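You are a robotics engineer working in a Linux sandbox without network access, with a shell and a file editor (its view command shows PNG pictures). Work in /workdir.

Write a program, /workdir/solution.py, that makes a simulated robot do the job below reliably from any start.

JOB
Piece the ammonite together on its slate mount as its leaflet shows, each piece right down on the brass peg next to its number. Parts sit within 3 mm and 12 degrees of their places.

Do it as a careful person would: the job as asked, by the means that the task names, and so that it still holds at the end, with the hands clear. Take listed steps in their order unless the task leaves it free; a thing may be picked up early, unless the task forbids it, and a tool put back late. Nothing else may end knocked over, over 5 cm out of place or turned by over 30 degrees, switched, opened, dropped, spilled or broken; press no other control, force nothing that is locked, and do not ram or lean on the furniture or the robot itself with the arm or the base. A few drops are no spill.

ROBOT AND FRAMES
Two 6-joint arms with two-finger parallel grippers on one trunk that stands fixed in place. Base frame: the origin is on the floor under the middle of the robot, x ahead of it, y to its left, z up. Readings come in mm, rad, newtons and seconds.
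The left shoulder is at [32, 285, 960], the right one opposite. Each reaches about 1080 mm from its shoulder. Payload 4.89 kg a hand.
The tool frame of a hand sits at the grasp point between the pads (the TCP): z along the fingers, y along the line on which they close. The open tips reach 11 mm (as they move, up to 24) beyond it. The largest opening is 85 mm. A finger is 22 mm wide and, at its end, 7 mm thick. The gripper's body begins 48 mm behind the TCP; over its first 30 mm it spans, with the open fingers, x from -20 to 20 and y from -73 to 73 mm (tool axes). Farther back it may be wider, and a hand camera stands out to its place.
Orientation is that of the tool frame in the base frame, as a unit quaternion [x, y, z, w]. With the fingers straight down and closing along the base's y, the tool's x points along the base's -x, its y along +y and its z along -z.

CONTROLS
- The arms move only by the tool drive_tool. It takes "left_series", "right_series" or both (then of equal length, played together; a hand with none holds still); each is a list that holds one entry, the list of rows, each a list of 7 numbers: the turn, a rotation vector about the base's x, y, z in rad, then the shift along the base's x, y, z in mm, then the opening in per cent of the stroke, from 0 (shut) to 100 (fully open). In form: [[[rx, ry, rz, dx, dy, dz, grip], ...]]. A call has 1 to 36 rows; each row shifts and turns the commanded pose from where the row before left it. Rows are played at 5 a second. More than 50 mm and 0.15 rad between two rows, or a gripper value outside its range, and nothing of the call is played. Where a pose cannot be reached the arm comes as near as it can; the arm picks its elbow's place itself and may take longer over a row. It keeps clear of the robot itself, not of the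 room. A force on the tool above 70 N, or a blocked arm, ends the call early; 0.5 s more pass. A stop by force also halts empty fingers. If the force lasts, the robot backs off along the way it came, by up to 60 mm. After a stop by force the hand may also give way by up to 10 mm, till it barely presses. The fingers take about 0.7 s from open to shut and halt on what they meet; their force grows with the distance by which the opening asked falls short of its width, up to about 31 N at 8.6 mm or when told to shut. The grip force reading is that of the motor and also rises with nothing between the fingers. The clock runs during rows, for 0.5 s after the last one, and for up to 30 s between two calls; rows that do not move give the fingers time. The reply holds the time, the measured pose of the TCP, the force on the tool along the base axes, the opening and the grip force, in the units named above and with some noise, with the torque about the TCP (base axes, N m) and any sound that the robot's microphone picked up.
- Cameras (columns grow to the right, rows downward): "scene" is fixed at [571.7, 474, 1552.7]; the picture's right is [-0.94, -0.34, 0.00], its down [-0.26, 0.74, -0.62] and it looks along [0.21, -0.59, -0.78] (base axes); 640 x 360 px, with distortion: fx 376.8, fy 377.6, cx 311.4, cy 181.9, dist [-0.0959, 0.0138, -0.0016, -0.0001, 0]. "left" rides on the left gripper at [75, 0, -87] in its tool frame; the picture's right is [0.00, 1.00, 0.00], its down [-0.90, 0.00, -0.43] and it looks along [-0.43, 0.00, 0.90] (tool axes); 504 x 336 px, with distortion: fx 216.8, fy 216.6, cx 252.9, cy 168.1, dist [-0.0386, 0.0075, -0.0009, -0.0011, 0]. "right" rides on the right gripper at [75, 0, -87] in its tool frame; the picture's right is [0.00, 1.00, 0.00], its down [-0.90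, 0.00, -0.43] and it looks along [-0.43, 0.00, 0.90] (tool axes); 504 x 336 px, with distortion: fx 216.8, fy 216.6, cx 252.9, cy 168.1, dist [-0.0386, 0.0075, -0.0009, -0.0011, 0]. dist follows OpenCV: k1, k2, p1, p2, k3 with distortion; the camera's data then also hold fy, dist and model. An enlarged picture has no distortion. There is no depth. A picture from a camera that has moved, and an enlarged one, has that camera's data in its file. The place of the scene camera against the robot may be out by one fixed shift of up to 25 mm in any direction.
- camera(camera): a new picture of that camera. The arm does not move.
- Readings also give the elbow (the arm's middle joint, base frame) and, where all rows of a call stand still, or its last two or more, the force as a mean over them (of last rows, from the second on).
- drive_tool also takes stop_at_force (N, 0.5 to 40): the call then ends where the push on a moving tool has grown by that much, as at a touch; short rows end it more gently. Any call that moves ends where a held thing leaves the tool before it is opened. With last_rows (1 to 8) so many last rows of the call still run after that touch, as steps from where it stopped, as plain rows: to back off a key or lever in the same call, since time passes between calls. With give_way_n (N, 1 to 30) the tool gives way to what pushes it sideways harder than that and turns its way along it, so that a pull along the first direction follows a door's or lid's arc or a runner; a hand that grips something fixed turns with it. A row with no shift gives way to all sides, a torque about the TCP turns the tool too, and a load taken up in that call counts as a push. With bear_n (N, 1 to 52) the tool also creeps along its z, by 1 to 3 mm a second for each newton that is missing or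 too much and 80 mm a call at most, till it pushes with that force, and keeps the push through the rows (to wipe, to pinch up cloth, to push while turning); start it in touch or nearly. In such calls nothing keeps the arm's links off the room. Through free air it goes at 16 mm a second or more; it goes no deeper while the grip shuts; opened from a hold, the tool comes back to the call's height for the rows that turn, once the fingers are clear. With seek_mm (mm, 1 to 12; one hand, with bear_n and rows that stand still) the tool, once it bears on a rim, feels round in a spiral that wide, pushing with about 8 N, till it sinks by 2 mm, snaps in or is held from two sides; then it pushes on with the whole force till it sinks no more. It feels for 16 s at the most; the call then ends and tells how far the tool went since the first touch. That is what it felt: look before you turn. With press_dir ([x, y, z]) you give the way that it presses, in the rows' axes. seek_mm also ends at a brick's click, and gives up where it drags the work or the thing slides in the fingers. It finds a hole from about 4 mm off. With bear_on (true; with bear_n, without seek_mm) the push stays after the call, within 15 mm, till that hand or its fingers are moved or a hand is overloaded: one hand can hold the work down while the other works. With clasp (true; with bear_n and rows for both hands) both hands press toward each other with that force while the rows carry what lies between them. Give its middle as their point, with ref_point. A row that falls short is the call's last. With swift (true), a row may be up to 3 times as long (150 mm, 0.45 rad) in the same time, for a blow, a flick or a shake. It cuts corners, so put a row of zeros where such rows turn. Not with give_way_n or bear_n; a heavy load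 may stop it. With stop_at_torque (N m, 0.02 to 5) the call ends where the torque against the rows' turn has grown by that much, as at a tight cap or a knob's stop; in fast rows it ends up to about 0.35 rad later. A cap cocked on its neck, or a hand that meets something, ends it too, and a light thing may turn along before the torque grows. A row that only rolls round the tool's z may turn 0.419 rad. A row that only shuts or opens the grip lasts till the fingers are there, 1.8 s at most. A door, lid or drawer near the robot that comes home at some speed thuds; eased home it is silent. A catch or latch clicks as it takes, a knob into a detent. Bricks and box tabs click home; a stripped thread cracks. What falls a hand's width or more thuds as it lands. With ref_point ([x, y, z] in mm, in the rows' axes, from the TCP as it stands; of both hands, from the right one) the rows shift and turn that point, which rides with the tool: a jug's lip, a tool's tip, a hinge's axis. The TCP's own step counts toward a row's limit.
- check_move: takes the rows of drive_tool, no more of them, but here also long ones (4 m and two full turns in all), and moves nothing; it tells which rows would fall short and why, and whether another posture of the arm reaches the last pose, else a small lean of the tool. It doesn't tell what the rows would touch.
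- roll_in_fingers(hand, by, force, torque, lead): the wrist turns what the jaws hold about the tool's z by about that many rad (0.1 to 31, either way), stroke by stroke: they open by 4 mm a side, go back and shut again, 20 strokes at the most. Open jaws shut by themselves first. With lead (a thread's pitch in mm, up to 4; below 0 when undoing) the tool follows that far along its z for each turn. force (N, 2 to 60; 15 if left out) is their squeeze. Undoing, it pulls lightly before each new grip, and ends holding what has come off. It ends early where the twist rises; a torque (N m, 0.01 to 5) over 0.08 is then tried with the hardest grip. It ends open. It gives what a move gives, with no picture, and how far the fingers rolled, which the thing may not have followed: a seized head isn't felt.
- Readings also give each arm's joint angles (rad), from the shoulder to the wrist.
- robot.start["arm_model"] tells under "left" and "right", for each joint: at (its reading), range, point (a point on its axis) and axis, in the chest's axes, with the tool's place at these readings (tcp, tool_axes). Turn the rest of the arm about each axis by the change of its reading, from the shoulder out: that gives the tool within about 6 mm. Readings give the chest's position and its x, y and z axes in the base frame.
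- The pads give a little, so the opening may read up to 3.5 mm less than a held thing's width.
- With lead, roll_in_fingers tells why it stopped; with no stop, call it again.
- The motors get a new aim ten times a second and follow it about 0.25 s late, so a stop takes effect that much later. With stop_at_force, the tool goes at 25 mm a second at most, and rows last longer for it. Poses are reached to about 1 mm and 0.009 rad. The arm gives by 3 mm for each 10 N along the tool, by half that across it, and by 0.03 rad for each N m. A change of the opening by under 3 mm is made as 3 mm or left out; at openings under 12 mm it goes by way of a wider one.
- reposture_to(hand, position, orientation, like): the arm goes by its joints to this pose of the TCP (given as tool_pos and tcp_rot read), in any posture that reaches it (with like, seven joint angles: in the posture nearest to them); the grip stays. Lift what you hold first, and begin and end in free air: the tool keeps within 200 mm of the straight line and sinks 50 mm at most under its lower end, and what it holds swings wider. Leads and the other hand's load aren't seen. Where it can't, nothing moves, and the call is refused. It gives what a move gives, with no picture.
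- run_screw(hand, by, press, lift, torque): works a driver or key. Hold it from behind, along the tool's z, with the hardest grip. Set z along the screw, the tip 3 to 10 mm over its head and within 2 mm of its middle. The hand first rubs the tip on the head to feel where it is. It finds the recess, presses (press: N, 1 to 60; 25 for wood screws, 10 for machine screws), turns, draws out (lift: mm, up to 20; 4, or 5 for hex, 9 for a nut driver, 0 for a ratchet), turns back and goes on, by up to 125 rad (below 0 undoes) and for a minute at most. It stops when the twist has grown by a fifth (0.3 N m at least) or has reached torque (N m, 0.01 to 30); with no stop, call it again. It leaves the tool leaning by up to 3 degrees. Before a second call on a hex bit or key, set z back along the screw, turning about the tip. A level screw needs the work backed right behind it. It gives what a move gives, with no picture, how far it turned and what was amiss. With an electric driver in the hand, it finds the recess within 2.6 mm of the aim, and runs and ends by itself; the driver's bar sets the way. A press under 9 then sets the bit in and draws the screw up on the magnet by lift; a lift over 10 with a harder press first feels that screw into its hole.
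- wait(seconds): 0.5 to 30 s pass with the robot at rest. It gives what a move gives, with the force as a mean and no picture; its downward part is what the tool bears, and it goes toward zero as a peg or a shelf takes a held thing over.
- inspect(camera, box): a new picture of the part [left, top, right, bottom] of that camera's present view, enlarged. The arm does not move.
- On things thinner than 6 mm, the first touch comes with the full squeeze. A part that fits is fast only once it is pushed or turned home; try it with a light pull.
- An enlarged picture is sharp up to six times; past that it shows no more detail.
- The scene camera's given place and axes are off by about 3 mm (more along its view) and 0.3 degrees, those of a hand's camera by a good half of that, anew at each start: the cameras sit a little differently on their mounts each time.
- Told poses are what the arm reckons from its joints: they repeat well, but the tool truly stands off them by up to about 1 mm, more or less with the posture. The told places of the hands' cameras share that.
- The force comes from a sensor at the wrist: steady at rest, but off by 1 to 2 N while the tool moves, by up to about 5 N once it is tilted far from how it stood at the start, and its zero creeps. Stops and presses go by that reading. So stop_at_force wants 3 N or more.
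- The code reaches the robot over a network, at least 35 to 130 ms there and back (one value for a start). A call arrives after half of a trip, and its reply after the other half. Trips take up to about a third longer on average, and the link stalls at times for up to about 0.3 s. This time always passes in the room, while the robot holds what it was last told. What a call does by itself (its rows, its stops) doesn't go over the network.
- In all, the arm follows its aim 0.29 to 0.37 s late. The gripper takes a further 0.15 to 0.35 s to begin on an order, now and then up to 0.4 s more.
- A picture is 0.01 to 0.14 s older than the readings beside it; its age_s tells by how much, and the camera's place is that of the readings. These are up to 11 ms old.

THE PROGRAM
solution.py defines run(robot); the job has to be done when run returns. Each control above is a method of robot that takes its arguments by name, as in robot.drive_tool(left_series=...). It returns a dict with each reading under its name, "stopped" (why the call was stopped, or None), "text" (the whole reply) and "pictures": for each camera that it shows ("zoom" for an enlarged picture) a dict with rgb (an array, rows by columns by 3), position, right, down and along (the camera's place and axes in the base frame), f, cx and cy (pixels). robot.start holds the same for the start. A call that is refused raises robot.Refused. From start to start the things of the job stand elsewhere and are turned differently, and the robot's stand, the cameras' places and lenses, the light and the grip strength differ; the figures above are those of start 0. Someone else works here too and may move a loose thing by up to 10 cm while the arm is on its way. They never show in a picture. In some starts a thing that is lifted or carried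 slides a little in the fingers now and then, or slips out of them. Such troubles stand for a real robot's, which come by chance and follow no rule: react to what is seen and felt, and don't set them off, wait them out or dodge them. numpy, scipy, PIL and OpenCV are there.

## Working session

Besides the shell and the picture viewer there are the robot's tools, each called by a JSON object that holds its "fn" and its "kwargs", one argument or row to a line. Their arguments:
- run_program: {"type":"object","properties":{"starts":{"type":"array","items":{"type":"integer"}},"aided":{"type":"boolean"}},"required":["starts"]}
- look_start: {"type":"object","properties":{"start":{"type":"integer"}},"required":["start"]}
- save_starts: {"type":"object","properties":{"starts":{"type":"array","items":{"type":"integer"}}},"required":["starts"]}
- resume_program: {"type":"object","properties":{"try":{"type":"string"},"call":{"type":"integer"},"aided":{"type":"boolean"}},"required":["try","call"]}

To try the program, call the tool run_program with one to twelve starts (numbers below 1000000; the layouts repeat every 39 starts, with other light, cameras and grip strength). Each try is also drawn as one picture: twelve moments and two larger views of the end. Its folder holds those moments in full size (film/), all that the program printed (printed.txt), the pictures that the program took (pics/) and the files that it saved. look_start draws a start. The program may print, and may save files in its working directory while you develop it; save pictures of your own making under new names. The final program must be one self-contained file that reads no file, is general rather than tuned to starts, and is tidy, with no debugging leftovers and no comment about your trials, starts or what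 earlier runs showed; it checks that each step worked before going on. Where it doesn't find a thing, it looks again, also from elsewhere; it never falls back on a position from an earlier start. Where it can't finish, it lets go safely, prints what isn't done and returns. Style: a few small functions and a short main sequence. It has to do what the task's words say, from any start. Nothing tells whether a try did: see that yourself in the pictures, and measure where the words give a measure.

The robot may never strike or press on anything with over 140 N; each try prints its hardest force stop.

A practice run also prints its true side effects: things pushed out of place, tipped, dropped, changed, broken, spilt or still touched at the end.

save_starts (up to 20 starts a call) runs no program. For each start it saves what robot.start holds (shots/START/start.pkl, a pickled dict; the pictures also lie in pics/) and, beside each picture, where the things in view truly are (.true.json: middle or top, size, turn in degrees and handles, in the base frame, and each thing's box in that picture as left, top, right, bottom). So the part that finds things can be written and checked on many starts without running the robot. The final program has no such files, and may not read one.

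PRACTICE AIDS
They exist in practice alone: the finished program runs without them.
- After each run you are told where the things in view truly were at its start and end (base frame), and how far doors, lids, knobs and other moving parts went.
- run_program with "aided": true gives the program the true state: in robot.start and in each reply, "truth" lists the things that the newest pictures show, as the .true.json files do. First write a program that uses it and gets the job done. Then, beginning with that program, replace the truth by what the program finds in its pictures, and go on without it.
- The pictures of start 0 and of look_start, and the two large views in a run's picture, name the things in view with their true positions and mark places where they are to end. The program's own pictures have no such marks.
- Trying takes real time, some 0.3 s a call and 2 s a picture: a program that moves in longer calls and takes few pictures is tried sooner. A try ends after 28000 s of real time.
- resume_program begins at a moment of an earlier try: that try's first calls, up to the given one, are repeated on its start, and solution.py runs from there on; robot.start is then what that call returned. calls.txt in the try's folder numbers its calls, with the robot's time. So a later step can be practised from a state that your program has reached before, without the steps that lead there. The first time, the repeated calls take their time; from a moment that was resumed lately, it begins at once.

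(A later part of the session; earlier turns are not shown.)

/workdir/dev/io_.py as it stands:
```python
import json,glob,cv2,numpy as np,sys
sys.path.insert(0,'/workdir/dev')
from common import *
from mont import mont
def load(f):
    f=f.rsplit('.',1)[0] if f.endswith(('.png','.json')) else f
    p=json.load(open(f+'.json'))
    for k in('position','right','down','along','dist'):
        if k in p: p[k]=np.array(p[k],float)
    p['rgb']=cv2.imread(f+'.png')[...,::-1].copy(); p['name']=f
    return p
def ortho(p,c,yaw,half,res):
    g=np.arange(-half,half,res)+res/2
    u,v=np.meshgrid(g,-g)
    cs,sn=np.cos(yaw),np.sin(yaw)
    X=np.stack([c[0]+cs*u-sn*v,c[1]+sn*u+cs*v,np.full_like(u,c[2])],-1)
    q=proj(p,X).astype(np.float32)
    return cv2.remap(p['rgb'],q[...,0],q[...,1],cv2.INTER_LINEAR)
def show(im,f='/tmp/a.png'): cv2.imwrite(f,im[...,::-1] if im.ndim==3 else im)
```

```bash
cd /workdir && cat src/c_arm.py src/d_plan.py
```

```text
# ---------------------------------------------------------------- the arms

DOWN = pose(turn=(0, np.pi, 0))
CAMERA_DOWN = pose(turn=polar(np.pi, np.pi / 4))
STROKE = 85
FULL_STRETCH = 808
FULL_ROLL = np.radians(168)


class Setback(Exception):
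    """A step did not work."""


class Arm:
    """One arm with its hand and its camera."""

    def __init__(self, robot, side):
        self.robot, self.side = robot, side
        self.sign = 1 if side == "left" else -1
        self.root = np.add(robot.start["chest position"], robot.start["arm_model"][side]["point"][0])
        self.opening = STROKE
        self.read(robot.start)
        self.finder = View(robot.start["pictures"][side])
        self.mounting = inv(self.tool) @ self.finder.told
        self.correction = np.eye(4)

    def read(self, reply):
        turn = Rotation.from_quat(reply[f"{self.side}_tcp_rot"]).as_rotvec()
        self.tool = pose(reply[f"{self.side}_tool_pos"], turn)
        self.width = reply[f"{self.side}_grip_width"]
        self.reply = reply

    def posture(self, tool):
        """How far the arm stretches for a pose, how far its wrist rolls, and the hand's unwrapped yaw."""
        wrist = tool[:3, 3] - 242 * tool[:3, 2] - self.root
        swing = heading(wrist) + self.sign * np.arcsin(134 / max(np.hypot(*wrist[:2]), 134))
        sideways = polar(1, swing + np.pi / 2)
        link = np.cross(tool[:3, 2], sideways)
        link /= norm(link)
        roll = np.arctan2(np.cross(link, tool[:3, 0]) @ tool[:3, 2], -link @ tool[:3, 0])
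        yaw = heading(-(pose(turn=-lean_of(tool, -1)) @ tool)[:3, 0])
        stretch = norm(wrist - 100 * link - sideways * (wrist @ sideways))
        return stretch, roll, swing + roll + wrap(yaw - swing - roll)

    def reaches(self, tool):
        stretch, roll, _ = self.posture(tool)
        return stretch < FULL_STRETCH and abs(roll) < FULL_ROLL

    def path(self, start, goal, step):
        """Poses on the straight way to goal; the wrist takes the way round that its joint allows."""
        ends = np.array([[*tool[:3, 3], *lean_of(tool, -1), self.posture(tool)[2]] for tool in (start, goal)])
        way = ends[1] - ends[0]
        count = int(max(norm(way[:3]) / step, (norm(way[3:6]) + abs(way[6])) / 0.14)) + 1
        return [pose(stop[:3], stop[3:6]) @ spin(stop[6]) @ DOWN for stop in np.linspace(*ends, count + 1)]

    def drive(self, rows, **options):
        """Play rows of turn and shift; False if the robot stopped them."""
        rows = [[*map(float, row), 100 * self.opening / STROKE] for row in rows]
        for first in range(0, len(rows), 36):
            self.read(self.robot.drive_tool(**{f"{self.side}_series": [rows[first:first + 36]]}, **options))
            if self.reply["stopped"]:
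                return False
        return True

    def slide(self, goal, step=40, **options):
        path = self.path(self.tool, goal, step)
        rows = [[*turn_of(b @ inv(a)), *(b - a)[:3, 3]] for a, b in zip(path, path[1:])]
        return self.drive(rows + [np.zeros(6)], **options)

    def go(self, goal, step=40, **options):
        if not self.slide(goal, step, **options) or norm((goal - self.tool)[:3, 3]) > 5:
            raise Setback(f"the {self.side} hand did not get where it was sent: {self.reply['stopped']}")

    def grip(self, opening):
        self.opening = float(np.clip(opening, 0, STROKE))
        self.drive(np.zeros((3, 6)))

    def gaze(self, target, yaw, tilt, distance):
        """Pose from which the camera looks at target, tilted towards yaw, or the nearest one in reach."""
        camera = pose(target) @ spin(yaw) @ pose(turn=(0, -tilt, 0)) @ CAMERA_DOWN @ pose((0, 0, -distance))
        tool = camera @ inv(self.mounting)
        while self.posture(tool)[0] > FULL_STRETCH - 15:
            tool = pose(polar(-5, heading(tool[:3, 3] - self.root))) @ tool
        return tool

    def settle(self, goal):
        """Creep onto goal; the joints do not follow the smallest steps at once."""
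        for _ in range(6):
            distance, angle = apart(goal, self.tool)
            if distance < 0.4 and angle < 0.015:
                return
            turn = turn_of(goal @ inv(self.tool)) * (angle > 0.01)
            self.drive([[*turn, *(goal - self.tool)[:3, 3] * (1 if distance > 1.5 else 0.6)], np.zeros(6)])
            print("   settle", np.round((self.tool - goal)[:3, 3], 2))  #DBG

    def zoom(self, point, reach):
        """Enlarged picture of what lies within reach of a point, or None if that is out of view."""
        self.finder.camera = self.tool @ self.mounting @ self.correction
        pixel, size = self.finder.project(point), np.array(self.finder.rgb.shape[1::-1])
        if (pixel < 10).any() or (pixel > size - 10).any():
            return None
        half = size * np.clip(reach * self.finder.scale(point) / size[1], 1 / 12, 1 / 2)
        pixel = np.clip(pixel, half, size - half)
        box = [int(edge) for edge in (*(pixel - half), *(pixel + half))]
        return View(self.robot.inspect(camera=self.side, box=box)["pictures"]["zoom"], self.correction)

    def park(self):
        self.go(raised(self.tool, max(0, min(60, self.root[2] - self.tool[2, 3]))))
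        self.go(pose(self.root + [430, 0, 60]) @ DOWN)


# ---------------------------------------------------------------- choosing a grasp

Grasp = namedtuple("Grasp", "cost tool width")
SPIRAL_PITCH = np.arctan(np.log(2) / (2 * np.pi))
LOOK_HEIGHT = 70
RELEASE_GAP = 5


def fingertip(opening):
    """How far the fingers reach beyond the tool's origin."""
    return np.interp(opening, [21, 38, 56, 70, 85], [23.7, 22.5, 19.6, 16, 10.6])


def block(xs, ys, zs):
    return np.array(list(product(xs, ys, zs)), float)


@lru_cache(None)
def hand_points(opening):
    """Points on the fingers, the gripper's body and the camera, in the tool's frame."""
    finger = np.vstack([block(np.linspace(-11, 11, 7), (0, 3.5, 7), (0, -4, -9, -17)),
                        block((-10, 0, 10), (0, 9, 17), (-18, -28, -38)),
                        block((-18, 0, 18), (0, 15, 30), (-42, -55))]) + [0, opening / 2, fingertip(opening)]
    return np.vstack([finger, finger * [1, -1, 1], block((-22, 22), np.linspace(-73, 73, 11), (-48, -78)),
                      block((-45, 45), (-45, 0, 45), (-100, -150)), block((55, 75, 97), (-20, 0, 20), (-75, -110))])


def grasp(number, spot, bearing, pitch, cant, cost):
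    """A grasp with the fingertips astride a spot; pitch leans the hand along its pads and cant across them."""
    tips = pose(spot) @ spin(bearing) @ DOWN @ pose(turn=(0, pitch, 0)) @ pose(turn=(cant, 0, 0))
    local = carry(inv(tips), surface(number))
    held = local[(np.abs(local[:, 0]) < 11) & (local[:, 2] < 0), 1]
    width = np.ptp(held)
    return Grasp(cost, tips @ pose((0, held.min() + width / 2, -fingertip(width))), round(width))


@lru_cache(None)
def wall_grasps(number):
    """Grasps by the inner and the outer wall, which leave a piece's two ends free; best first."""
    found = []
    for side, pitch, cant, share in product((-1, 1), range(-15, 46, 5), range(-12, 13, 4), np.arange(0.4, 0.76, 0.04)):
        spot = (0, 0, share * height(number))
        highest = share + abs(np.sin(np.radians(cant))) * whorl(middle(number)) / 4 / height(number)
        cost = abs(pitch) / 10 + max(0, -pitch) / 10 + abs(cant) / 4 + (highest - 0.4) * 8 + max(0, highest - 0.64) * 25
        found.append(grasp(number, spot, side * np.pi / 2 - SPIRAL_PITCH, *np.radians([pitch, cant]), cost))
    return sorted(found, key=lambda hold: hold.cost)


@lru_cache(None)
def table_grasps(number):
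    """Grasps by the walls or by the ends, for moving a piece on the table; best first."""
    found = []
    corners = surface(number)[np.argsort(surface(number)[:, 1])[[0, -1]], 0].mean()
    for quarter, skew, pitch, cant in product(range(4), (-20, -10, 0, 10, 20), range(0, 51, 5), range(-12, 13, 4)):
        by_ends = quarter % 2 == 0
        level = 3 + 11 * np.sin(np.radians(pitch)) + abs(np.sin(np.radians(cant))) * (whorl(middle(number)) / 4 + 12)
        spot = (by_ends * (corners - 4), 0, max(level, 0.25 * height(number)))
        cost = pitch / 10 + abs(cant) / 4 + abs(skew) / 8 + 1.5 * by_ends
        found.append(grasp(number, spot, quarter * np.pi / 2 - SPIRAL_PITCH + np.radians(skew),
                           *np.radians([pitch, cant]), cost))
    return sorted(found, key=lambda hold: hold.cost)


class Scene:
    """Where the mount and the pieces were last seen, and how many of the pieces are fitted."""

    def __init__(self):
        self.mount = None
        self.loose = {}
        self.fitted = 0
        self.table = np.empty((0, 2), np.float32)

    def on_table(self, place, yaw=0):
        return pose((place[0], place[1], self.mount[2, 3] - SLATE_THICKNESS), (0, 0, yaw))

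    def blocked(self, points, margin, spare=None):
        """Whether any of the points comes within margin of anything but the spared piece."""
        local = carry(inv(self.mount), points)
        if (local[:, 2] < margin - SLATE_THICKNESS * ~over_slate(local, margin)).any():
            return True
        if in_shell(local, CUTS[0] - 2 * np.pi, CUTS[0], margin, flatten=0.62):
            return True
        if any(in_shell(local, CUTS[number - 1], CUTS[number], margin) for number in NUMBERS[:self.fitted]):
            return True
        return any(in_shell(carry(seat(number) @ inv(piece), points), CUTS[number - 1], CUTS[number], margin)
                   for number, piece in self.loose.items()
                   if number != spare and norm(points - piece[:3, 3], axis=1).min() < 65)

    def opening_for(self, arm, number, hold, piece):
        """The opening with which an arm can come down on a loose piece, or 0 if it cannot."""
        tool = piece @ hold.tool
        if arm.reaches(tool) and arm.reaches(raised(tool, LOOK_HEIGHT)):
            for opening in (min(hold.width + gap, STROKE) for gap in (16, 12, 8)):
                if not self.blocked(carry(tool, hand_points(opening)), 2, number):
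                    return opening
        return 0

    def can_seat(self, arm, number, hold):
        tool = self.mount @ seat(number) @ hold.tool
        return (arm.reaches(tool) and arm.reaches(raised(tool, 45))
                and not self.blocked(carry(tool, hand_points(hold.width + RELEASE_GAP)), 0.7, number))

    def free_places(self, number, near):
        """Places where a piece can be set down: clear of the other things and among them; nearest first."""
        outline = cv2.convexHull(self.table)
        ring = polar(np.array([[0], [20], [38]]), np.arange(16) * np.pi / 8, 9).reshape(-1, 3)
        places = [self.on_table(place) for place in product(*map(np.arange, self.table.min(0), self.table.max(0), (25, 25)))
                  if cv2.pointPolygonTest(outline, tuple(map(float, place)), True) > -10]
        return sorted((place for place in places if not self.blocked(carry(place, ring), 8, number)),
                      key=lambda place: norm((place - near)[:2, 3]))

    def plan(self, arms, number):
        """The arm, the grasp, and where on the table the piece has to go first, if it does."""
        piece = self.loose[number]
        seating = ((arm, hold) for hold in wall_grasps(number) for arm in arms if self.can_seat(arm, number, hold))
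        seating = list(islice(seating, 150))
        seating = [(arm, hold) for arm, hold in seating if hold.cost < seating[0][1].cost + 1.6]
        for arm, hold in seating:
            if self.opening_for(arm, number, hold, piece):
                return arm, hold, None
        fetching = ((arm, hold) for hold in table_grasps(number) for arm in arms
                    if self.opening_for(arm, number, hold, piece))
        turns = np.radians(sorted(range(-180, 180, 30), key=abs)) + heading(piece[:3, 0])
        places = self.free_places(number, piece)
        for (arm, hold), place, turn in product(islice(fetching, 6), places, turns):
            stop = place @ spin(turn)
            if self.opening_for(arm, number, hold, stop) and any(
                    all(self.opening_for(other, number, final, pose(polar(8, heading(stop[:3, 3] - other.root))) @ stop @ spin(slip))
                        for slip in (-0.2, 0.2)) for other, final in seating[:4]):
                return arm, hold, stop
        raise Setback(f"no way to take hold of piece {number}")

    def lift_for(self, arm, number, grip, start, goal):
        """The lowest level at which a held piece can be carried from one pose to over another."""
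        load = np.vstack([carry(inv(grip), surface(number)[::3]), hand_points(round(arm.width))])
        for level in max(start[2, 3], goal[2, 3]) + np.arange(12, 90, 6):
            ends = [raised(piece, level - piece[2, 3]) @ grip for piece in (start, goal)]
            if not any(self.blocked(carry(tool, load), 6, number) for tool in arm.path(*ends, 15)):
                break
        return level
```

```bash
cd /workdir && cat src/e_job.py; ls dev; ls runs
```

```text
# ---------------------------------------------------------------- the job

AHEAD = np.array([830.0, 0, 760])
TILE = 150
MOUNT_SLACK = (10, 10, 1, 0.004, 0.004, 0.1)


class Job:
    def __init__(self, robot):
        self.arms = [Arm(robot, side) for side in ("left", "right")]
        self.scene = Scene()
        self.active = None

    def use(self, arm):
        """Only one hand is over the table at a time."""
        if self.active not in (None, arm):
            self.active.park()
        self.active = arm
        return arm

    def arm_for(self, point):
        """The active arm if the point is near enough for it, else the one on the point's side."""
        if self.active and point[1] * self.active.sign > -120:
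            return self.active
        return self.use(self.arms[int(point[1] < 0)])

    def find_mount(self):
        """Look for the mount from several sides until its printed lines match."""
        around = AHEAD if self.scene.mount is None else self.scene.mount[:3, 3]
        marks = printed_marks(self.scene.fitted)
        for offset in ([0, 0, 0], [-80, 130, 0], [-80, -130, 0], [100, 0, 0]):
            arm = self.arm_for(around + offset)
            arm.go(arm.gaze(around + offset + [40, 0, 0], 0, 0.45, 300))
            view = arm.zoom(around + offset + [40, 0, 0], 300)
            for rise in (0, -20, 20, -40, 40):
                guess = spot_mount(view, around + offset + [0, 0, rise], self.scene.fitted)
                mount, (lines, _) = track(view, marks, guess, (10, 10, 10, 0.01, 0.01, 0.1), (5, 3, 2, 1))
                print("mount", mount[:3, 3].round(1), lines, _, len(marks[0][0]))  #DBG
                if lines > 0.4 * len(marks[0][0]):
                    self.scene.mount = mount
                    self.scene.table = np.vstack([self.scene.table, carry(mount, SLATE_CORNERS)[:, :2]], dtype=np.float32)
                    return
        raise Setback("the mount was not found")

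    def calibrate_camera(self, arm):
        """Learn how the hand's camera sits by looking at the bare mount from five sides."""
        views, mounts = [], []
        marks, target = printed_marks(0), carry(self.scene.mount, [0, -15, 0])
        for yaw, tilt in np.radians([(-80, 40), (-40, 10), (0, 45), (40, 10), (80, 40)]):
            arm.go(arm.gaze(target, heading(target - arm.root) + yaw, tilt, 210))
            view = arm.zoom(target, 110)
            mount, (lines, _) = track(view, marks, self.scene.mount, (9, 9, 9, 0.03, 0.03, 0.1), (7, 4, 2.5, 1.5, 1, 0.6))
            if lines < 0.4 * len(marks[0][0]):
                raise Setback("the mount is not where it was")
            views.append(view)
            mounts.append(mount)
        arm.correction, self.scene.mount = calibrate(views, mounts)
        print("calibrated", arm.side, arm.correction[:3, 3].round(2), self.scene.mount[:3, 3].round(2))  #DBG

    def note(self, pieces):
        """Take freshly seen pieces into the scene."""
        for number, piece in pieces.items():
            if number > self.scene.fitted:
                self.scene.loose[number] = piece
                self.scene.table = np.vstack([self.scene.table, piece[:2, 3]], dtype=np.float32)

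    def search(self, numbers, tiles, yaw=0.0):
        """Read the labels on one tile of the table after another until these pieces are known."""
        for tile in tiles:
            if all(number in self.scene.loose for number in numbers):
                return
            frame = self.scene.on_table(tile)
            arm = self.arm_for(tile)
            arm.go(arm.gaze(frame[:3, 3] + [0, 0, 28], yaw, 0.3 + max(0, tile[0] - 850) / 900, 290))
            view = arm.zoom(frame[:3, 3] + [0, 0, 28], 95)
            self.note(read_labels(view, frame, 88) if view else {})

    def survey(self):
        for arm in self.arms:
            arm.park()
        self.find_mount()
        for arm in self.arms:
            self.calibrate_camera(self.use(arm))
        centre = self.scene.mount[:2, 3]
        tiles = [centre + TILE * np.array([x * (-1) ** row, y]) for row, y in enumerate(np.arange(-2.5, 3))
                 for x in np.arange(-1.5, 2)]
        self.search(NUMBERS, tiles)
        print("survey", sorted(self.scene.loose))  #DBG

    def find_piece(self, number, near):
        """Search ever farther from where a piece was, then once more from another side."""
        self.scene.loose.pop(number, None)
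        steps = sorted(product(range(-3, 4), range(-6, 7)), key=norm)
        tiles = [near[:2] + TILE * np.array(step) for step in steps]
        tiles = [tile for tile in tiles if (np.abs(tile - self.scene.mount[:2, 3]) < [340, 560]).all()]
        self.search([number], tiles[:9])
        self.search([number], [tile + [40, 40] for tile in tiles], yaw=0.5)
        if number not in self.scene.loose:
            raise Setback(f"piece {number} was not found")

    def approach(self, number):
        """Bring an open hand just over a piece, making sure on the way that it is still there."""
        for _ in range(6):
            arm, hold, stop = self.scene.plan(self.arms, number)
            print("plan", number, arm.side, round(hold.cost, 1), hold.width, None if stop is None else stop[:3, 3].round(), arm.reply["clock"])  #DBG
            piece = self.scene.loose[number]
            arm.opening = self.scene.opening_for(arm, number, hold, piece)
            self.use(arm).go(raised(piece @ hold.tool, LOOK_HEIGHT))
            view = arm.zoom(piece[:3, 3] + [0, 0, 25], 80)
            seen = read_labels(view, self.scene.on_table(piece[:3, 3]), 85)
            self.note(seen)
            if number not in seen:
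                self.find_piece(number, piece[:3, 3])
            elif apart(seen[number], piece) < (8, 0) and self.scene.opening_for(arm, number, hold, seen[number]):
                piece = seen[number]
                arm.go(raised(piece @ hold.tool, 0.7 * height(number) + 8), stop_at_force=8)
                exact = measure_piece(arm, number, piece)
                if exact is not None and apart(exact, piece)[0] < 4:
                    print("  exact", (inv(piece) @ exact)[:3, 3].round(1), exact[:3, 3].round(1), np.degrees(lean_of(exact)).round(1))  #DBG
                    self.scene.loose[number] = exact
                    return arm, hold, stop
                arm.go(raised(piece @ hold.tool, LOOK_HEIGHT))
        raise Setback(f"piece {number} could not be approached")

    def grip_on(self, arm, number, grip):
        """The tool's pose in the frame of the held piece, as its camera shows it now."""
        piece = measure_piece(arm, number, arm.tool @ inv(grip))
        if piece is None:
            raise Setback(f"piece {number} is not seen in the fingers")
        change = grip @ inv(arm.tool) @ piece  #DBG
        print("  in hand", change[:3, 3].round(2), np.degrees(turn_of(change)).round(1), arm.width, arm.reply[arm.side + "_force"])  #DBG
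        return inv(piece) @ arm.tool

    def pick(self, arm, number, hold):
        piece = self.scene.loose[number]
        arm.go(piece @ hold.tool, step=5, stop_at_force=6)
        arm.grip(0)
        if abs(arm.width - hold.width) > 7:
            raise Setback(f"the fingers missed piece {number}")
        arm.go(raised(arm.tool, 6), step=3)
        return self.grip_on(arm, number, hold.tool)

    def bring(self, arm, number, grip, goal):
        """Carry the held piece, as low as the things on the way allow, to over goal."""
        start = arm.tool @ inv(grip)
        level = self.scene.lift_for(arm, number, grip, start, goal)
        print("  carry at", round(level - 740))  #DBG
        arm.go(raised(arm.tool, level - start[2, 3]), step=20)
        arm.go(raised(goal, level - goal[2, 3]) @ grip, step=30)
        return self.grip_on(arm, number, grip)

    def release(self, arm, gap):
        arm.grip(arm.width + gap)
        arm.go(raised(arm.tool, 20), step=8)

    def set_down(self, arm, number, grip, place):
        grip = self.bring(arm, number, grip, place)
        arm.go(raised(place, 6) @ grip, step=5, stop_at_force=6)
        arm.slide(raised(place, -4) @ grip, step=2, stop_at_force=4)
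        self.scene.loose[number] = arm.tool @ inv(grip)
        self.release(arm, 12)
        arm.go(raised(arm.tool, LOOK_HEIGHT - 20))

    def check_mount(self, arm, number):
        """Measure the mount anew round a piece's place."""
        view = arm.zoom(carry(self.scene.mount @ seat(number), [0, 0, 0]), 70)
        mount, found = track(view, printed_marks(self.scene.fitted), self.scene.mount, MOUNT_SLACK, (3, 2, 1, 0.6))
        print("  mount", found, (inv(self.scene.mount @ seat(number)) @ mount @ seat(number))[:3, 3].round(2))  #DBG
        if sum(found) < 30:
            raise Setback("the mount is not where it was")
        self.scene.mount = mount

    def insert(self, arm, number, grip):
        aside = pose((1, 2, 0))
        grip = self.bring(arm, number, grip, self.scene.mount @ seat(number) @ aside)
        self.check_mount(arm, number)
        place = self.scene.mount @ seat(number)
        arm.go(raised(place @ aside, PEG_HEIGHT + 4) @ grip, step=5, stop_at_force=6)
        grip = self.grip_on(arm, number, grip)
        arm.settle(raised(place, PEG_HEIGHT + 1.5) @ grip)
        arm.slide(raised(place, -2) @ grip, step=2, stop_at_force=6)
        print("  down", (inv(place) @ arm.tool @ inv(grip))[:3, 3].round(2), arm.reply[arm.side + "_force"], arm.reply["stopped"])  #DBG
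        if (arm.tool @ inv(grip) - place)[2, 3] > 1.5:
            arm.drive(np.zeros((3, 6)), bear_n=12, seek_mm=3, press_dir=[0, 0, -1])
            print("  seek", (inv(place) @ arm.tool @ inv(grip))[:3, 3].round(2), arm.reply["text"][:400])  #DBG
        grip = self.grip_on(arm, number, grip)
        self.release(arm, RELEASE_GAP + 1)
        piece = measure_piece(arm, number, place)
        print("  RESULT", number, None if piece is None else ((inv(place) @ piece)[:3, 3].round(2), np.degrees(turn_of(inv(place) @ piece)).round(1)))  #DBG
        arm.go(raised(arm.tool, LOOK_HEIGHT - 30))
        del self.scene.loose[number]
        self.scene.fitted = number

    def fit(self, number):
        while self.scene.fitted < number:
            arm, hold, stop = self.approach(number)
            grip = self.pick(arm, number, hold)
            if stop is None:
                self.insert(arm, number, grip)
            else:
                self.set_down(arm, number, grip, stop)


def run(robot):
    job = Job(robot)
    try:
        job.survey()
        for number in NUMBERS:
            job.fit(number)
    except Setback as setback:
        print(setback)
    job.active.park()
build.sh
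common.py
fitlabel.py
fitlabel2.py
fitmount.py
fitpiece.py
glyph.pkl
glyph.py
glyph2.py
glyphs.txt
io_.py
label.pkl
mont.py
mount.pkl
piece.pkl
piece2.pkl
piece3.pkl
reach.py
shots
slab.png
sol.py
t1.py
t2.py
t3.py
t4.py
t5.py
t6.py
x_grip.py
x_survey.py
003_start0
004_start0
005_start25
006_start19
006_start25
007_start19
008_start10
008_start16
008_start23
008_start3
009_start25
010_start25
011_start25
```

View /workdir/start0/pics/000_scene.png

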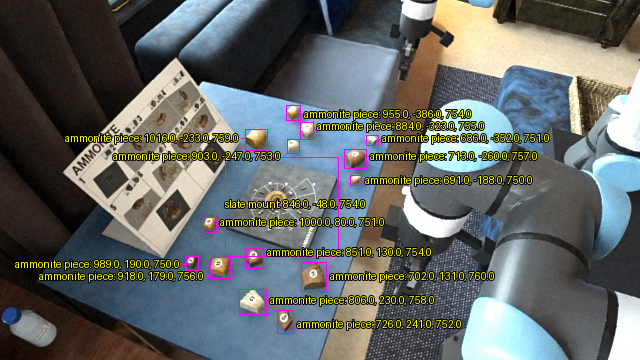

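```bash
cd /workdir && ls runs/010_start25 runs/011_start25 && cat runs/010_start25/printed.txt | head -150; cat dev/t5.py dev/reach.py; cat dev/x_grip.py
```

```text
runs/010_start25:
calls.txt
film
film.png
pics
printed.txt
solution.py

runs/011_start25:
calls.txt
film
film.png
pics
printed.txt
solution.py
mount [768.3  16.  757.5] 499 255 542
calibrated left [-1.7   0.16  0.12] [769.42  13.96 757.96]
calibrated right [ 1.05 -2.12 -0.25] [769.95  14.07 758.85]
survey [1, 2, 3, 4, 5, 6, 7, 8, 9, 10, 11, 12, 13, 14]
plan 1 left 0.6 21 None 105.0
  exact [ 0. -1. -1.] [ 736.  -181.8  739.9] [ 0.2 -0.5  0. ]
  in hand [ 0.9  -0.31 -0.77] [ 0.5 -0.3 -0.8] 19.6 [0.2, 1.2, -0.3]
  carry at 37
  in hand [0.01 0.93 0.07] [ 0.1 -0.1 -0. ] 19.6 [-0.2, 0.7, -0.4]
  mount [np.int64(340), np.int64(208)] [-0.01  0.49 -1.04]
  in hand [ 0.11  0.13 -0.09] [-0.1  0.1  0.1] 19.6 [0.0, 0.9, 0.3]
   settle [-0.22 -0.04 -0.26]
  down [-0.17  0.22 -0.47] [-0.3, 0.3, 2.6] None
  in hand [-0.1   1.15  1.36] [1.4 0.1 0.3] 19.6 [-0.3, 0.3, 2.6]
  RESULT 1 (array([-0.48,  1.14,  1.08]), array([1.2, 0.8, 0.3]))
plan 2 left 0.6 22 None 133.2
  exact [ 0.  -0.5 -0.6] [807.9 298.  739.8] [ 0.2  0.1 -0. ]
  in hand [ 0.78 -0.44 -0.4 ] [-0.8  0.2 -0.4] 21.2 [0.4, 0.1, 0.5]
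  carry at 48
  in hand [0.7  0.71 0.3 ] [ 0.2  0.  -0. ] 21.2 [0.6, 1.4, 0.9]
  mount [np.int64(328), np.int64(175)] [ 0.31 -0.06  0.38]
  in hand [-0.56  0.22 -0.37] [-0. -0.  0.] 21.2 [1.4, 1.2, 0.6]
   settle [ 0.14 -0.28 -0.03]
  down [-0.7   0.47  3.87] [0.5, 1.4, 0.6] stopped in row 7 (left hand): the force on the tool changed by as much as was asked; the commanded pose now lies on the row's line, as far along as the tool got
  seek [-0.09  0.69 -0.84] clock: 161.3
left_tool_pos: [744.4, 33.2, 791.1]
left_tcp_rot: [-0.395, 0.919, -0.003, -0.004]
left_force: [1.7, -0.3, 1.4]
left_mean force: [0.86, 1.18, 8.03]
left_ft_torque: [-0.13, 0.09, 0.0]
left_grip_width: 21.2
left_grasp_force: 30.0
left_joint angles: [0.34, 0.899, 0.0, 1.182, 2.077, 1.56, 1.152]
left_elbow: [371.1, 302.9, 1224.9]
right_tool_pos: [490.2, -420.0, 1019.7]
right_tcp_rot: [-0.0
  in hand [ 0.13 -0.46  0.19] [-0.1  0.2  0.1] 21.2 [1.7, -0.3, 1.4]
  RESULT 2 (array([-0.05,  0.37, -0.76]), array([-0.2,  0. , -0.3]))
plan 3 right 0.3 25 None 89.2
  exact [0.2 0.  0.9] [ 677.4 -320.9  740.6] [ 0.6  0.3 -0. ]
  in hand [-0.23  0.67  0.59] [ 0.1  0.  -0.2] 24.0 [-0.4, -0.5, -0.4]
  carry at 48
  in hand [ 0.61 -0.12 -0.01] [ 0.1 -0.1 -0. ] 24.0 [-0.5, -0.8, -0.3]
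  mount [np.int64(341), np.int64(203)] [-0.59  0.    0.91]
  in hand [-0.11  0.27 -0.21] [ 0.  -0.1  0. ] 24.0 [-0.4, -0.5, -0.1]
   settle [0.57 0.29 0.84]
   settle [-0.73 -0.01 -0.36]
   settle [0.47 0.29 0.74]
   settle [-0.33 -0.11 -0.46]
   settle [-0.33 -0.11 -0.46]
   settle [0.67 0.29 0.54]
  down [ 0.31 -0.1  -0.36] [-0.7, -0.5, 2.6] None
  in hand [-0.01  1.1   0.86] [1.1 0.3 0.3] 24.0 [-0.7, -0.5, 2.6]
  RESULT 3 (array([0.1 , 0.9 , 0.37]), array([1.2, 0.7, 0.2]))
plan 4 left 1.8 26 None 171.2
  exact [-0.  -0.7 -0.8] [952.  165.1 740. ] [ 0.1  0.1 -0. ]
  in hand [ 0.1  -0.62 -1.1 ] [-0.1 -0.1  0.1] 25.2 [0.3, 1.2, -1.7]
  carry at 49
  in hand [-0.54 -0.11  0.48] [-0.2  0.1 -0.1] 25.2 [0.5, 1.4, -0.8]
  mount [np.int64(350), np.int64(224)] [ 0.44 -0.4  -0.6 ]
  in hand [-0.06  0.05  0.09] [-0.1  0.1  0.1] 25.2 [0.4, 0.8, 0.2]
   settle [-0.14  0.8   0.7 ]
   settle [ 0.16 -0.4  -0.5 ]
   settle [ 0.26 -0.6   0.8 ]
   settle [-0.14  0.5  -0.5 ]
   settle [-0.14  0.5  -0.5 ]
   settle [ 0.26 -0.7   0.4 ]
  down [ 0.08  0.38 -0.29] [1.5, -1.5, 4.1] None
  in hand [-0.15  0.78  0.68] [0.9 0.2 0.3] 25.2 [1.5, -1.5, 4.1]
  RESULT 4 (array([-0.13,  1.28,  0.06]), array([0.7, 0.4, 0. ]))
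plan 5 left 0.3 29 None 245.5
  exact [ 0.1 -0.6 -0.7] [632.1 364.7 739.8] [-0.2 -0.3  0. ]
  in hand [-0.08  0.53  0.85] [ 0.7  0.1 -0.6] 28.4 [0.6, 0.9, -0.1]
  carry at 48
  in hand [-1.03 -1.67  0.19] [-0.2 -0.1 -0. ] 28.4 [1.4, 1.5, -0.2]
  mount [np.int64(229), np.int64(143)] [ 0.11 -0.02 -0.3 ]
  in hand [-0.15 -0.15 -0.19] [ 0.   0.1 -0. ] 28.4 [0.1, 1.5, 0.8]
   settle [-0.69  0.05 -0.16]
   settle [-0.69  0.15 -0.46]
   settle [0.31 0.45 0.34]
   settle [0.31 0.45 0.34]
   settle [-0.39 -0.55 -0.16]
   settle [-0.29 -0.45 -0.16]
  down [-0.05  0.24 -0.26] [-0.4, 0.7, 3.9] None
  in hand [0.06 0.92 0.72] [0.7 0.3 0.1] 28.4 [-0.4, 0.7, 3.9]
  RESULT 5 (array([-0.12,  1.32,  0.63]), array([ 0.7,  0.2, -0.1]))
plan 6 right 0.3 30 None 211.5
  exact [0.2 0.1 0.8] [ 821.8 -205.8  740.5] [ 0.1 -0.   0. ]
  in hand [0.62 0.5  0.04] [ 0.2 -0.2  0.3] 29.6 [-0.1, -0.6, -1.0]
  carry at 54
  in hand [-0.6   0.45 -0.21] [-0.2  0.2 -0.1] 29.6 [-0.2, -1.0, -0.7]
  mount [np.int64(176), np.int64(91)] [0.35 0.32 0.88]
  in hand [-0.26  0.03  0.21] [0.  0.  0.1] 29.6 [-0.2, 0.0, -0.4]
   settle [0.44 0.1  0.6 ]
   settle [-0.36 -0.2   0.4 ]
   settle [-0.36 -0.2   0.4 ]
   settle [-0.46 -0.1  -0.8 ]
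   settle [0.44 0.3  0.1 ]
   settle [-0.36 -0.1   0.1 ]
  down [ 0.45  0.51 -0.2 ] [-0.7, -0.8, 4.0] None
  in hand [-0.15  1.1   0.88] [1.  0.2 0.2] 29.6 [-0.7, -0.8, 4.0]
  RESULT 6 (array([0.46, 1.36, 0.71]), array([1. , 0.1, 0.2]))
plan 7 right 0.3 33 None 327.5
  exact [ 0.2 -0.3 -0.5] [ 892.8 -292.6  741.1] [-0.   0.4  0. ]
  in hand [-0.52  1.12 -0.1 ] [ 0.2 -0.1 -0.3] 32.5 [-0.3, 0.0, -1.5]
  carry at 55
  in hand [ 0.37  0.34 -0.34] [ 0.1  0.3 -0.1] 32.5 [-0.3, -0.8, -1.3]
  mount [np.int64(130), np.int64(56)] [ 0.02 -0.21 -0.13]
  in hand [-0.08  0.06  0.11] [-0.  -0.   0.1] 32.5 [0.0, -0.3, -0.8]
   settle [-0.39  0.32  0.43]
   settle [-0.39  0.32  0.23]
   settle [-0.19 -0.68 -0.17]
   settle [ 0.71  0.72 -0.37]
   settle [ 0.01 -0.38 -0.07]
  down [-0.24  0.56  0.13] [-1.1, 0.1, 3.6] None
  in hand [0.11 0.82 0.42] [ 0.6  0.2 -0. ] 32.5 [-1.1, 0.1, 3.6]
  RESULT 7 (array([-0.18,  1.37,  1.09]), array([ 0.6,  0.2, -0.3]))
plan 8 left 0.0 35 None 290.4
  exact [-0.  -0.3 -0.1] [794.2 206.8 740.1] [ 0.2  0.2 -0. ]
  in hand [-0.21 -0.13  0.01] [ 0.3  0.4 -0.1] 34.8 [1.1, 0.9, 0.1]
  carry at 55
  in hand [ 0.19  2.03 -0.01] [ 0.1 -0.   0.1] 34.8 [1.4, 1.3, -0.3]
  mount [np.int64(105), np.int64(74)] [-0.44  0.11 -0.39]
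  in hand [ 0.08  0.18 -0.26] [ 0.   0.2 -0.1] 34.8 [0.6, 0.7, 0.4]
   settle [0.12 0.3  0.3 ]
   settle [0.12 0.3  0.4 ]
   settle [-0.28 -0.5  -0.6 ]
   settle [-0.28 -0.3   0.2 ]
   settle [-0.38 -0.3   0.1 ]
   settle [ 0.92 -0.2   0.3 ]
  down [ 0.02  0.31 -0.6 ] [-0.1, 2.0, 4.5] None
  in hand [-0.17  0.07  0.27] [-0.  0. -0.] 34.8 [-0.1, 2.0, 4.5]
  RESULT 8 (array([-0.43,  0.24, -0.54]), array([-0.2,  0.2, -0.2]))
plan 9 right 1.9 37 None 375.7
  exact [-0.3  0.2  0.7] [ 761.9 -322.6  740.8] [-0.2  0.   0. ]
the fingers missed piece 9
Traceback (most recent call last):
  File "solution.py", line 867, in run
    job.active.park()
    ~~~~~~~~~~~~~~~^^
  File "solution.py", line 510, in park
    self.go(raised(self.tool, max(0, min(60, self.root[2] - self.tool[2, 3]))))
    ~~~~~~~^^^^^^^^^^^^^^^^^^^^^^^^^^^^^^^^^^^^^^^^^^^^^^^^^^^^^^^^^^^^^^^^^^^^
  File "solution.py", line 474, in go
    raise Setback(f"the {self.side} hand did not get where it was sent: {self.reply['stopped']}")
<run_path>.Setback: the right hand did not get where it was sent: stopped in row 3 (right hand): the held thing left the tool; the commanded pose is now the measured one
from t4 import *
for s in range(29):
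    S=scene(s); out=[]; 
    S.table=np.vstack([carry(S.mount,SLATE_CORNERS)[:,:2],[p[:2,3] for p in S.loose.values()]]).astype(np.float32)
    for k in NUMBERS:
        S.fitted=k-1
        if k not in S.loose: continue
        for i in range(3):
            t=time.time()
            try: a,h,st=S.plan(arms,k)
            except Setback as e: out.append(f'{k}:FAIL {time.time()-t:.0f}s'); break
            if st is None: break
            out.append(f'{k}:{desc(k,h)} w{h.width} {apart(st,S.loose[k])[0]:.0f}mm {time.time()-t:.0f}s'); S.loose[k]=st
        del S.loose[k]
    print(s,' | '.join(out),flush=True)
import sys; sys.path.insert(0,'dev')
from io_ import *
CUT=np.radians([156,208,250,300,338,384,418,461,493,534,564,602,630,665,695])
def R(t): return 108*2**((t-CUT[-1])/2/np.pi)
HS=[19,20,22,23,24,26,27,29,31,32,34,36,38,39]
def layout(s):
    P={};M=L=None
    for c in('scene','left','right'):
        for t in json.load(open(f'shots/{s}/pics/000_{c}.true.json'))['things']:
            if t['name']=='ammonite piece': P[HS.index(int(t['size'][2]))+1]=t
            elif t['name']=='slate mount': M=t
            elif 'leaflet' in t['name']: L=t
    return M,L,P
def need(name,p):
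    s=1 if name=='left' else -1
    d=np.array(p[:2])-[60,420*s]; az=np.degrees(np.arctan2(d[1],d[0]))
    for l in range(0,60):
        if kin(name,p,ori(az,l))[0]<808: return l
    return 99
if __name__=='__main__':
  for s in range(29):
    M,L,P=layout(s); y=np.radians(M['yaw']); c,sn=np.cos(y),np.sin(y)
    o=np.array(M['centre'][:2])+[c*-8-sn*15,sn*-8+c*15]
    pl=[];pk=[]
    for k in range(1,15):
        a=(CUT[k-1]+CUT[k])/2; p=[*(o+0.75*R(a)*np.array([np.cos(a+y),np.sin(a+y)])),758+35+30]
        pl.append(min(need(n,p) for n in('left','right')))
        pk.append(min(need(n,[*P[k]['centre'][:2],740+35+30]) for n in('left','right')) if k in P else -1)
    print(s,M['centre'][:2],'place',pl,'pick',pk, L and (L['centre'],L['yaw']))

def run(robot):
    job=Job(robot); S=job.scene
    arm=job.use(job.arms[1]); arm.correction=pose((1.05,-2.12,-0.25))
    S.mount=pose((769.95,14.07,758.6),(0,0,np.radians(-86.2)))
    S.loose[9]=pose((761.9,-322.6,740.8),(0,0,np.radians(40)))
    S.loose[11]=pose((672,-217,740.8),(0,0,np.radians(-19)))
    S.loose[13]=pose((903,-203,740.8),(0,0,np.radians(-142)))
    for k,share,sq in ((9,.64,0),(9,.64,3),(9,.56,0),(9,.56,3),(9,.48,0),(11,.62,0),(11,.62,3),(11,.54,0),(13,.6,0),(13,.6,3),(13,.52,0)):
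        h=grasp(k,(0,0,share*height(k)),np.pi/2-SPIRAL_PITCH,0,0,0)
        arm.opening=h.width+14; arm.go(raised(S.loose[k]@h.tool,70)); arm.go(raised(S.loose[k]@h.tool,30))
        t=arm.tool; v=arm.zoom(S.loose[k][:3,3]+[0,0,20],35); print('stale',(v.told@inv(arm.mounting)-t)[:3,3].round(2))
        p=S.loose[k]=read_labels(v,S.loose[k],25)[k]
        arm.go(p@h.tool,step=5); z0=arm.tool[2,3]
        arm.grip(h.width-sq if sq else 0)
        r=arm.reply; print(k,share,sq,'want',h.width,'got',arm.width,r['right_grasp_force'],r['right_force'],'dz %.1f'%(arm.tool[2,3]-z0),r['stopped'])
        robot.camera(camera='right')
        ok=arm.slide(raised(arm.tool,8),step=3); r=robot.wait(seconds=4); arm.read(r)
        q=measure_piece(arm,k,raised(p,8)); print('   lifted',ok,arm.width,None if q is None else ((inv(p)@q)[:3,3].round(1),np.degrees(turn_of(inv(p)@q)).round(1)),r['right_mean force'])
        arm.slide(raised(arm.tool,-9),step=2,stop_at_force=4); arm.grip(h.width+14); arm.slide(raised(arm.tool,70))
```

View /workdir/runs/010_start25/film.png

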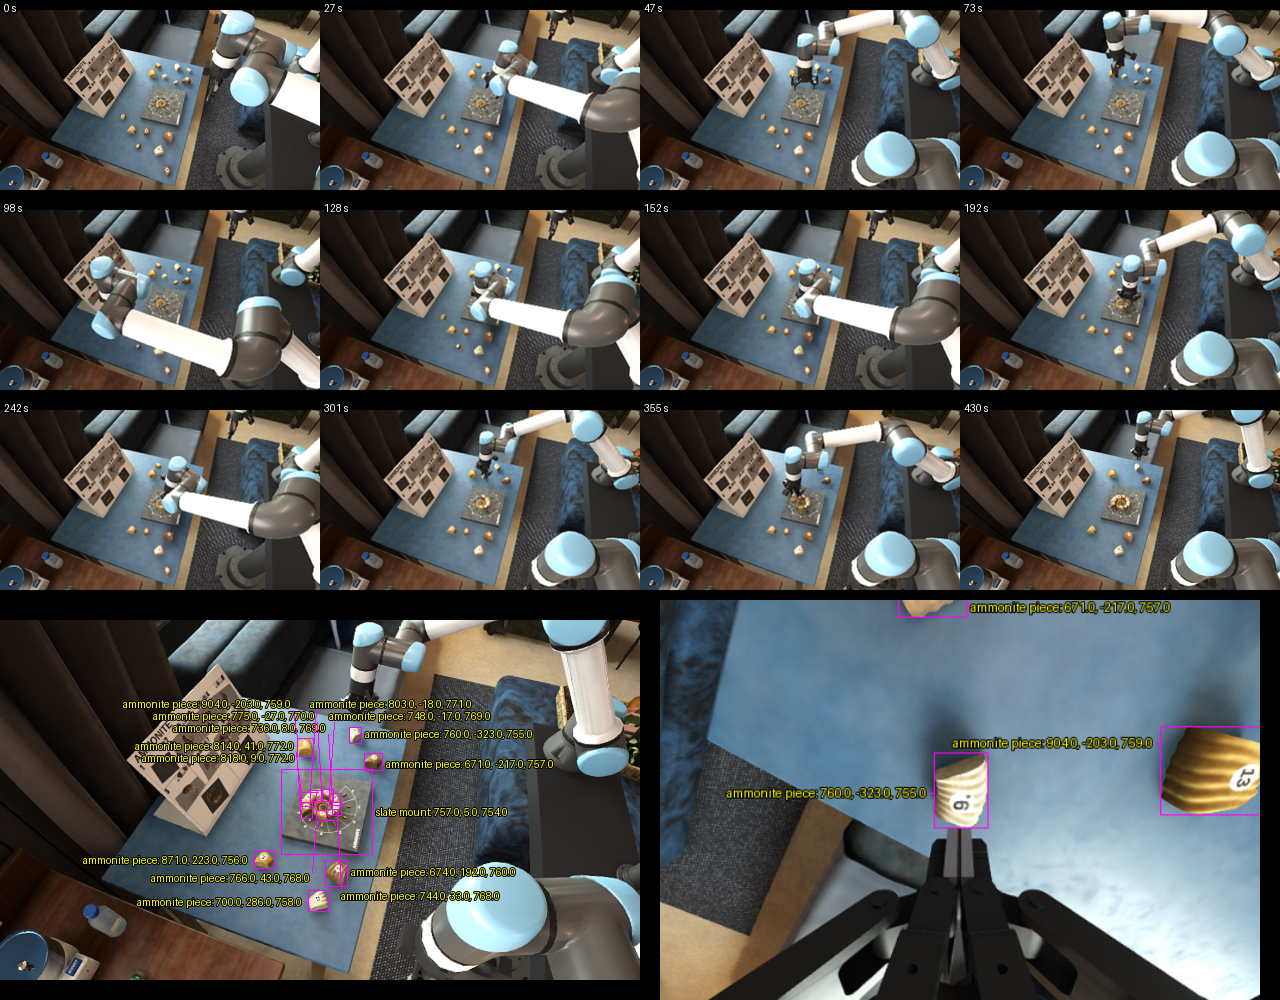

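```bash
cd /workdir && ls runs/010_start25/pics | tail -30; cat runs/011_start25/printed.txt; cat dev/t4.py; cat dev/mont.py
```

```text
278_zoom.json
278_zoom.png
279_zoom.json
279_zoom.png
281_zoom.json
281_zoom.png
288_zoom.json
288_zoom.png
291_zoom.json
291_zoom.png
297_zoom.json
297_zoom.png
299_zoom.json
299_zoom.png
303_zoom.json
303_zoom.png
307_zoom.json
307_zoom.png
308_zoom.json
308_zoom.png
310_zoom.json
310_zoom.png
318_zoom.json
318_zoom.png
321_zoom.json
321_zoom.png
327_zoom.json
327_zoom.png
329_zoom.json
329_zoom.png
stale [-0.25  0.95  0.21]
9 0.64 0 want 37 got 0.0 24.4 [0.0, -0.3, 0.3] dz 11.6 stopped in row 3 (right hand): the force on the tool passed its limit at 70 N (the readings are from after the stop); the commanded pose is now the measured one
   lifted True 0.0 None [-0.18, -0.28, -0.44]
stale [-0.38  0.95  0.34]
9 0.64 3 want 37 got 35.6 0.2 [-0.1, -0.5, 0.2] dz 0.1 stopped in row 3 (right hand): the held thing left the tool; the commanded pose is now the measured one
   lifted True 33.5 (array([-0.8,  0. ,  0.1]), array([-0.3,  0. , -3.7])) [-0.13, 0.04, -0.63]
stale [0.2  0.93 0.44]
9 0.56 0 want 37 got 36.4 29.2 [0.3, -0.2, 0.1] dz 0.4 None
   lifted True 36.4 (array([-0.5,  0.3,  7.8]), array([-0.4, -0.3, -1.2])) [-0.36, -0.24, -1.26]
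stale [-0.16  0.61  0.33]
9 0.56 3 want 37 got 36.9 17.4 [-0.2, 0.0, 0.5] dz 0.0 None
   lifted True 36.4 (array([-0. , -0.1,  8. ]), array([-0.1,  0.1, -0. ])) [-0.01, -0.23, -1.5]
stale [-0.02  0.79  0.39]
9 0.48 0 want 38 got 37.6 29.5 [-0.4, 0.0, 0.6] dz 0.1 None
   lifted True 37.6 (array([ 0.1, -0.3,  7.8]), array([-0.2,  0. , -0.5])) [-0.29, -0.28, -1.23]
stale [0.16 0.51 0.22]
11 0.62 0 want 42 got 38.0 30.0 [-0.4, -0.7, 8.5] dz 4.6 None
   lifted True 0.0 None [0.38, 0.51, 8.37]
stale [0.37 0.52 0.32]
11 0.62 3 want 42 got 41.2 17.3 [-0.4, -0.4, 0.3] dz 0.0 None
   lifted True 41.2 (array([-0.6, -0.1,  7.9]), array([-0.1,  0.4, -0.2])) [-0.41, -0.28, -1.62]
stale [0.53 0.48 0.01]
11 0.54 0 want 43 got 41.6 30.0 [-0.5, 0.0, 0.3] dz 0.1 None
   lifted True 41.6 (array([-0.5,  0.1,  8. ]), array([-0. ,  0.3, -0.2])) [-0.05, -0.12, -1.86]
stale [-0.31  0.07  0.4 ]
13 0.6 0 want 47 got 46.4 29.5 [-0.1, 0.1, 0.3] dz -0.1 None
   lifted True 46.4 (array([-0. ,  1. ,  7.4]), array([0.3, 0.1, 0.3])) [-0.42, -0.34, -2.48]
stale [-0.28 -0.42  0.24]
13 0.6 3 want 47 got 46.4 16.7 [-0.6, -0.6, 0.8] dz 0.0 None
   lifted True 46.4 (array([-0.3,  0.3,  7.2]), array([ 0.5, -0.1, -0.3])) [-0.22, -0.53, -2.46]
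stale [-0.49 -0.31 -0.04]
13 0.52 0 want 49 got 47.2 29.6 [-0.2, -0.7, 0.0] dz -0.2 None
   lifted True 46.8 (array([-0.1,  0.7,  7.5]), array([ 0.5,  0.1, -0.4])) [-0.28, -0.58, -1.95]
import sys; sys.path.insert(0,'dev')
import pickle,time
from sol import *
from reach import layout
class R: start=pickle.load(open('/workdir/shots/3/start.pkl','rb'))
arms=[Arm(R,s) for s in('left','right')]
def scene(s):
    m,_,P=layout(s); S=Scene(); S.mount=pose([*m['centre'][:2],758],(0,0,np.radians(m['yaw'])))@pose((-8,15,0))
    S.loose={k:S.on_table(t['centre'],np.radians(t['yaw']))@pose((1,-.8,0)) for k,t in P.items()}; return S
def desc(k,h):
    z=h.tool[:3,2]; tip=carry(h.tool,[0,0,fingertip(h.width)])
    return '%.1f(p%.0f c%.0f l%.2f)'%(h.cost,np.degrees(np.arctan2(h.tool[2,0],-h.tool[2,2])),np.degrees(np.arcsin(h.tool[2,1])),tip[2]/height(k))
if __name__=='__main__':
  for s in range(29):
    S=scene(s); out=[]; t=time.time()
    for k in NUMBERS:
        S.fitted=k-1
        if k not in S.loose: continue
        def best(f): return next((h for h in wall_grasps(k) for a in arms if f(a,h)),None)
        pl=best(lambda a,h:S.can_seat(a,k,h)); pk=best(lambda a,h:S.opening_for(a,k,h,S.loose[k]))
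        bo=best(lambda a,h:S.opening_for(a,k,h,S.loose[k]) and S.can_seat(a,k,h))
        if s==25 or (k<10 and pl.cost>2): out.append(f'{k}:place {desc(k,pl)}')
        if pk is None: out.append(f'{k}:NOPICK')
        elif bo is None or bo.cost>pl.cost+1.5: out.append(f'{k}:stage[{desc(k,pk)} direct {bo and desc(k,bo)}]')
        del S.loose[k]
    print(s,' '.join(out),'%.0fs'%(time.time()-t))
import sys,cv2,numpy as np
def mont(ims,cols,scale=1):
    h=max(i.shape[0] for i in ims); w=max(i.shape[1] for i in ims)
    rows=(len(ims)+cols-1)//cols
    o=np.zeros((rows*h,cols*w,3),np.uint8)
    for k,i in enumerate(ims):
        o[k//cols*h:k//cols*h+i.shape[0],k%cols*w:k%cols*w+i.shape[1]]=i
    if scale!=1: o=cv2.resize(o,None,fx=scale,fy=scale,interpolation=cv2.INTER_CUBIC if scale>1 else cv2.INTER_AREA)
    return o
if __name__=='__main__':
    out,cols,scale=sys.argv[1],int(sys.argv[2]),float(sys.argv[3])
    ims=[]
    for f in sys.argv[4:]:
        i=cv2.imread(f); cv2.putText(i,f.split('/')[-1][:-4],(2,12),0,0.4,(0,255,0)); ims.append(i)
    cv2.imwrite(out,mont(ims,cols,scale))
```

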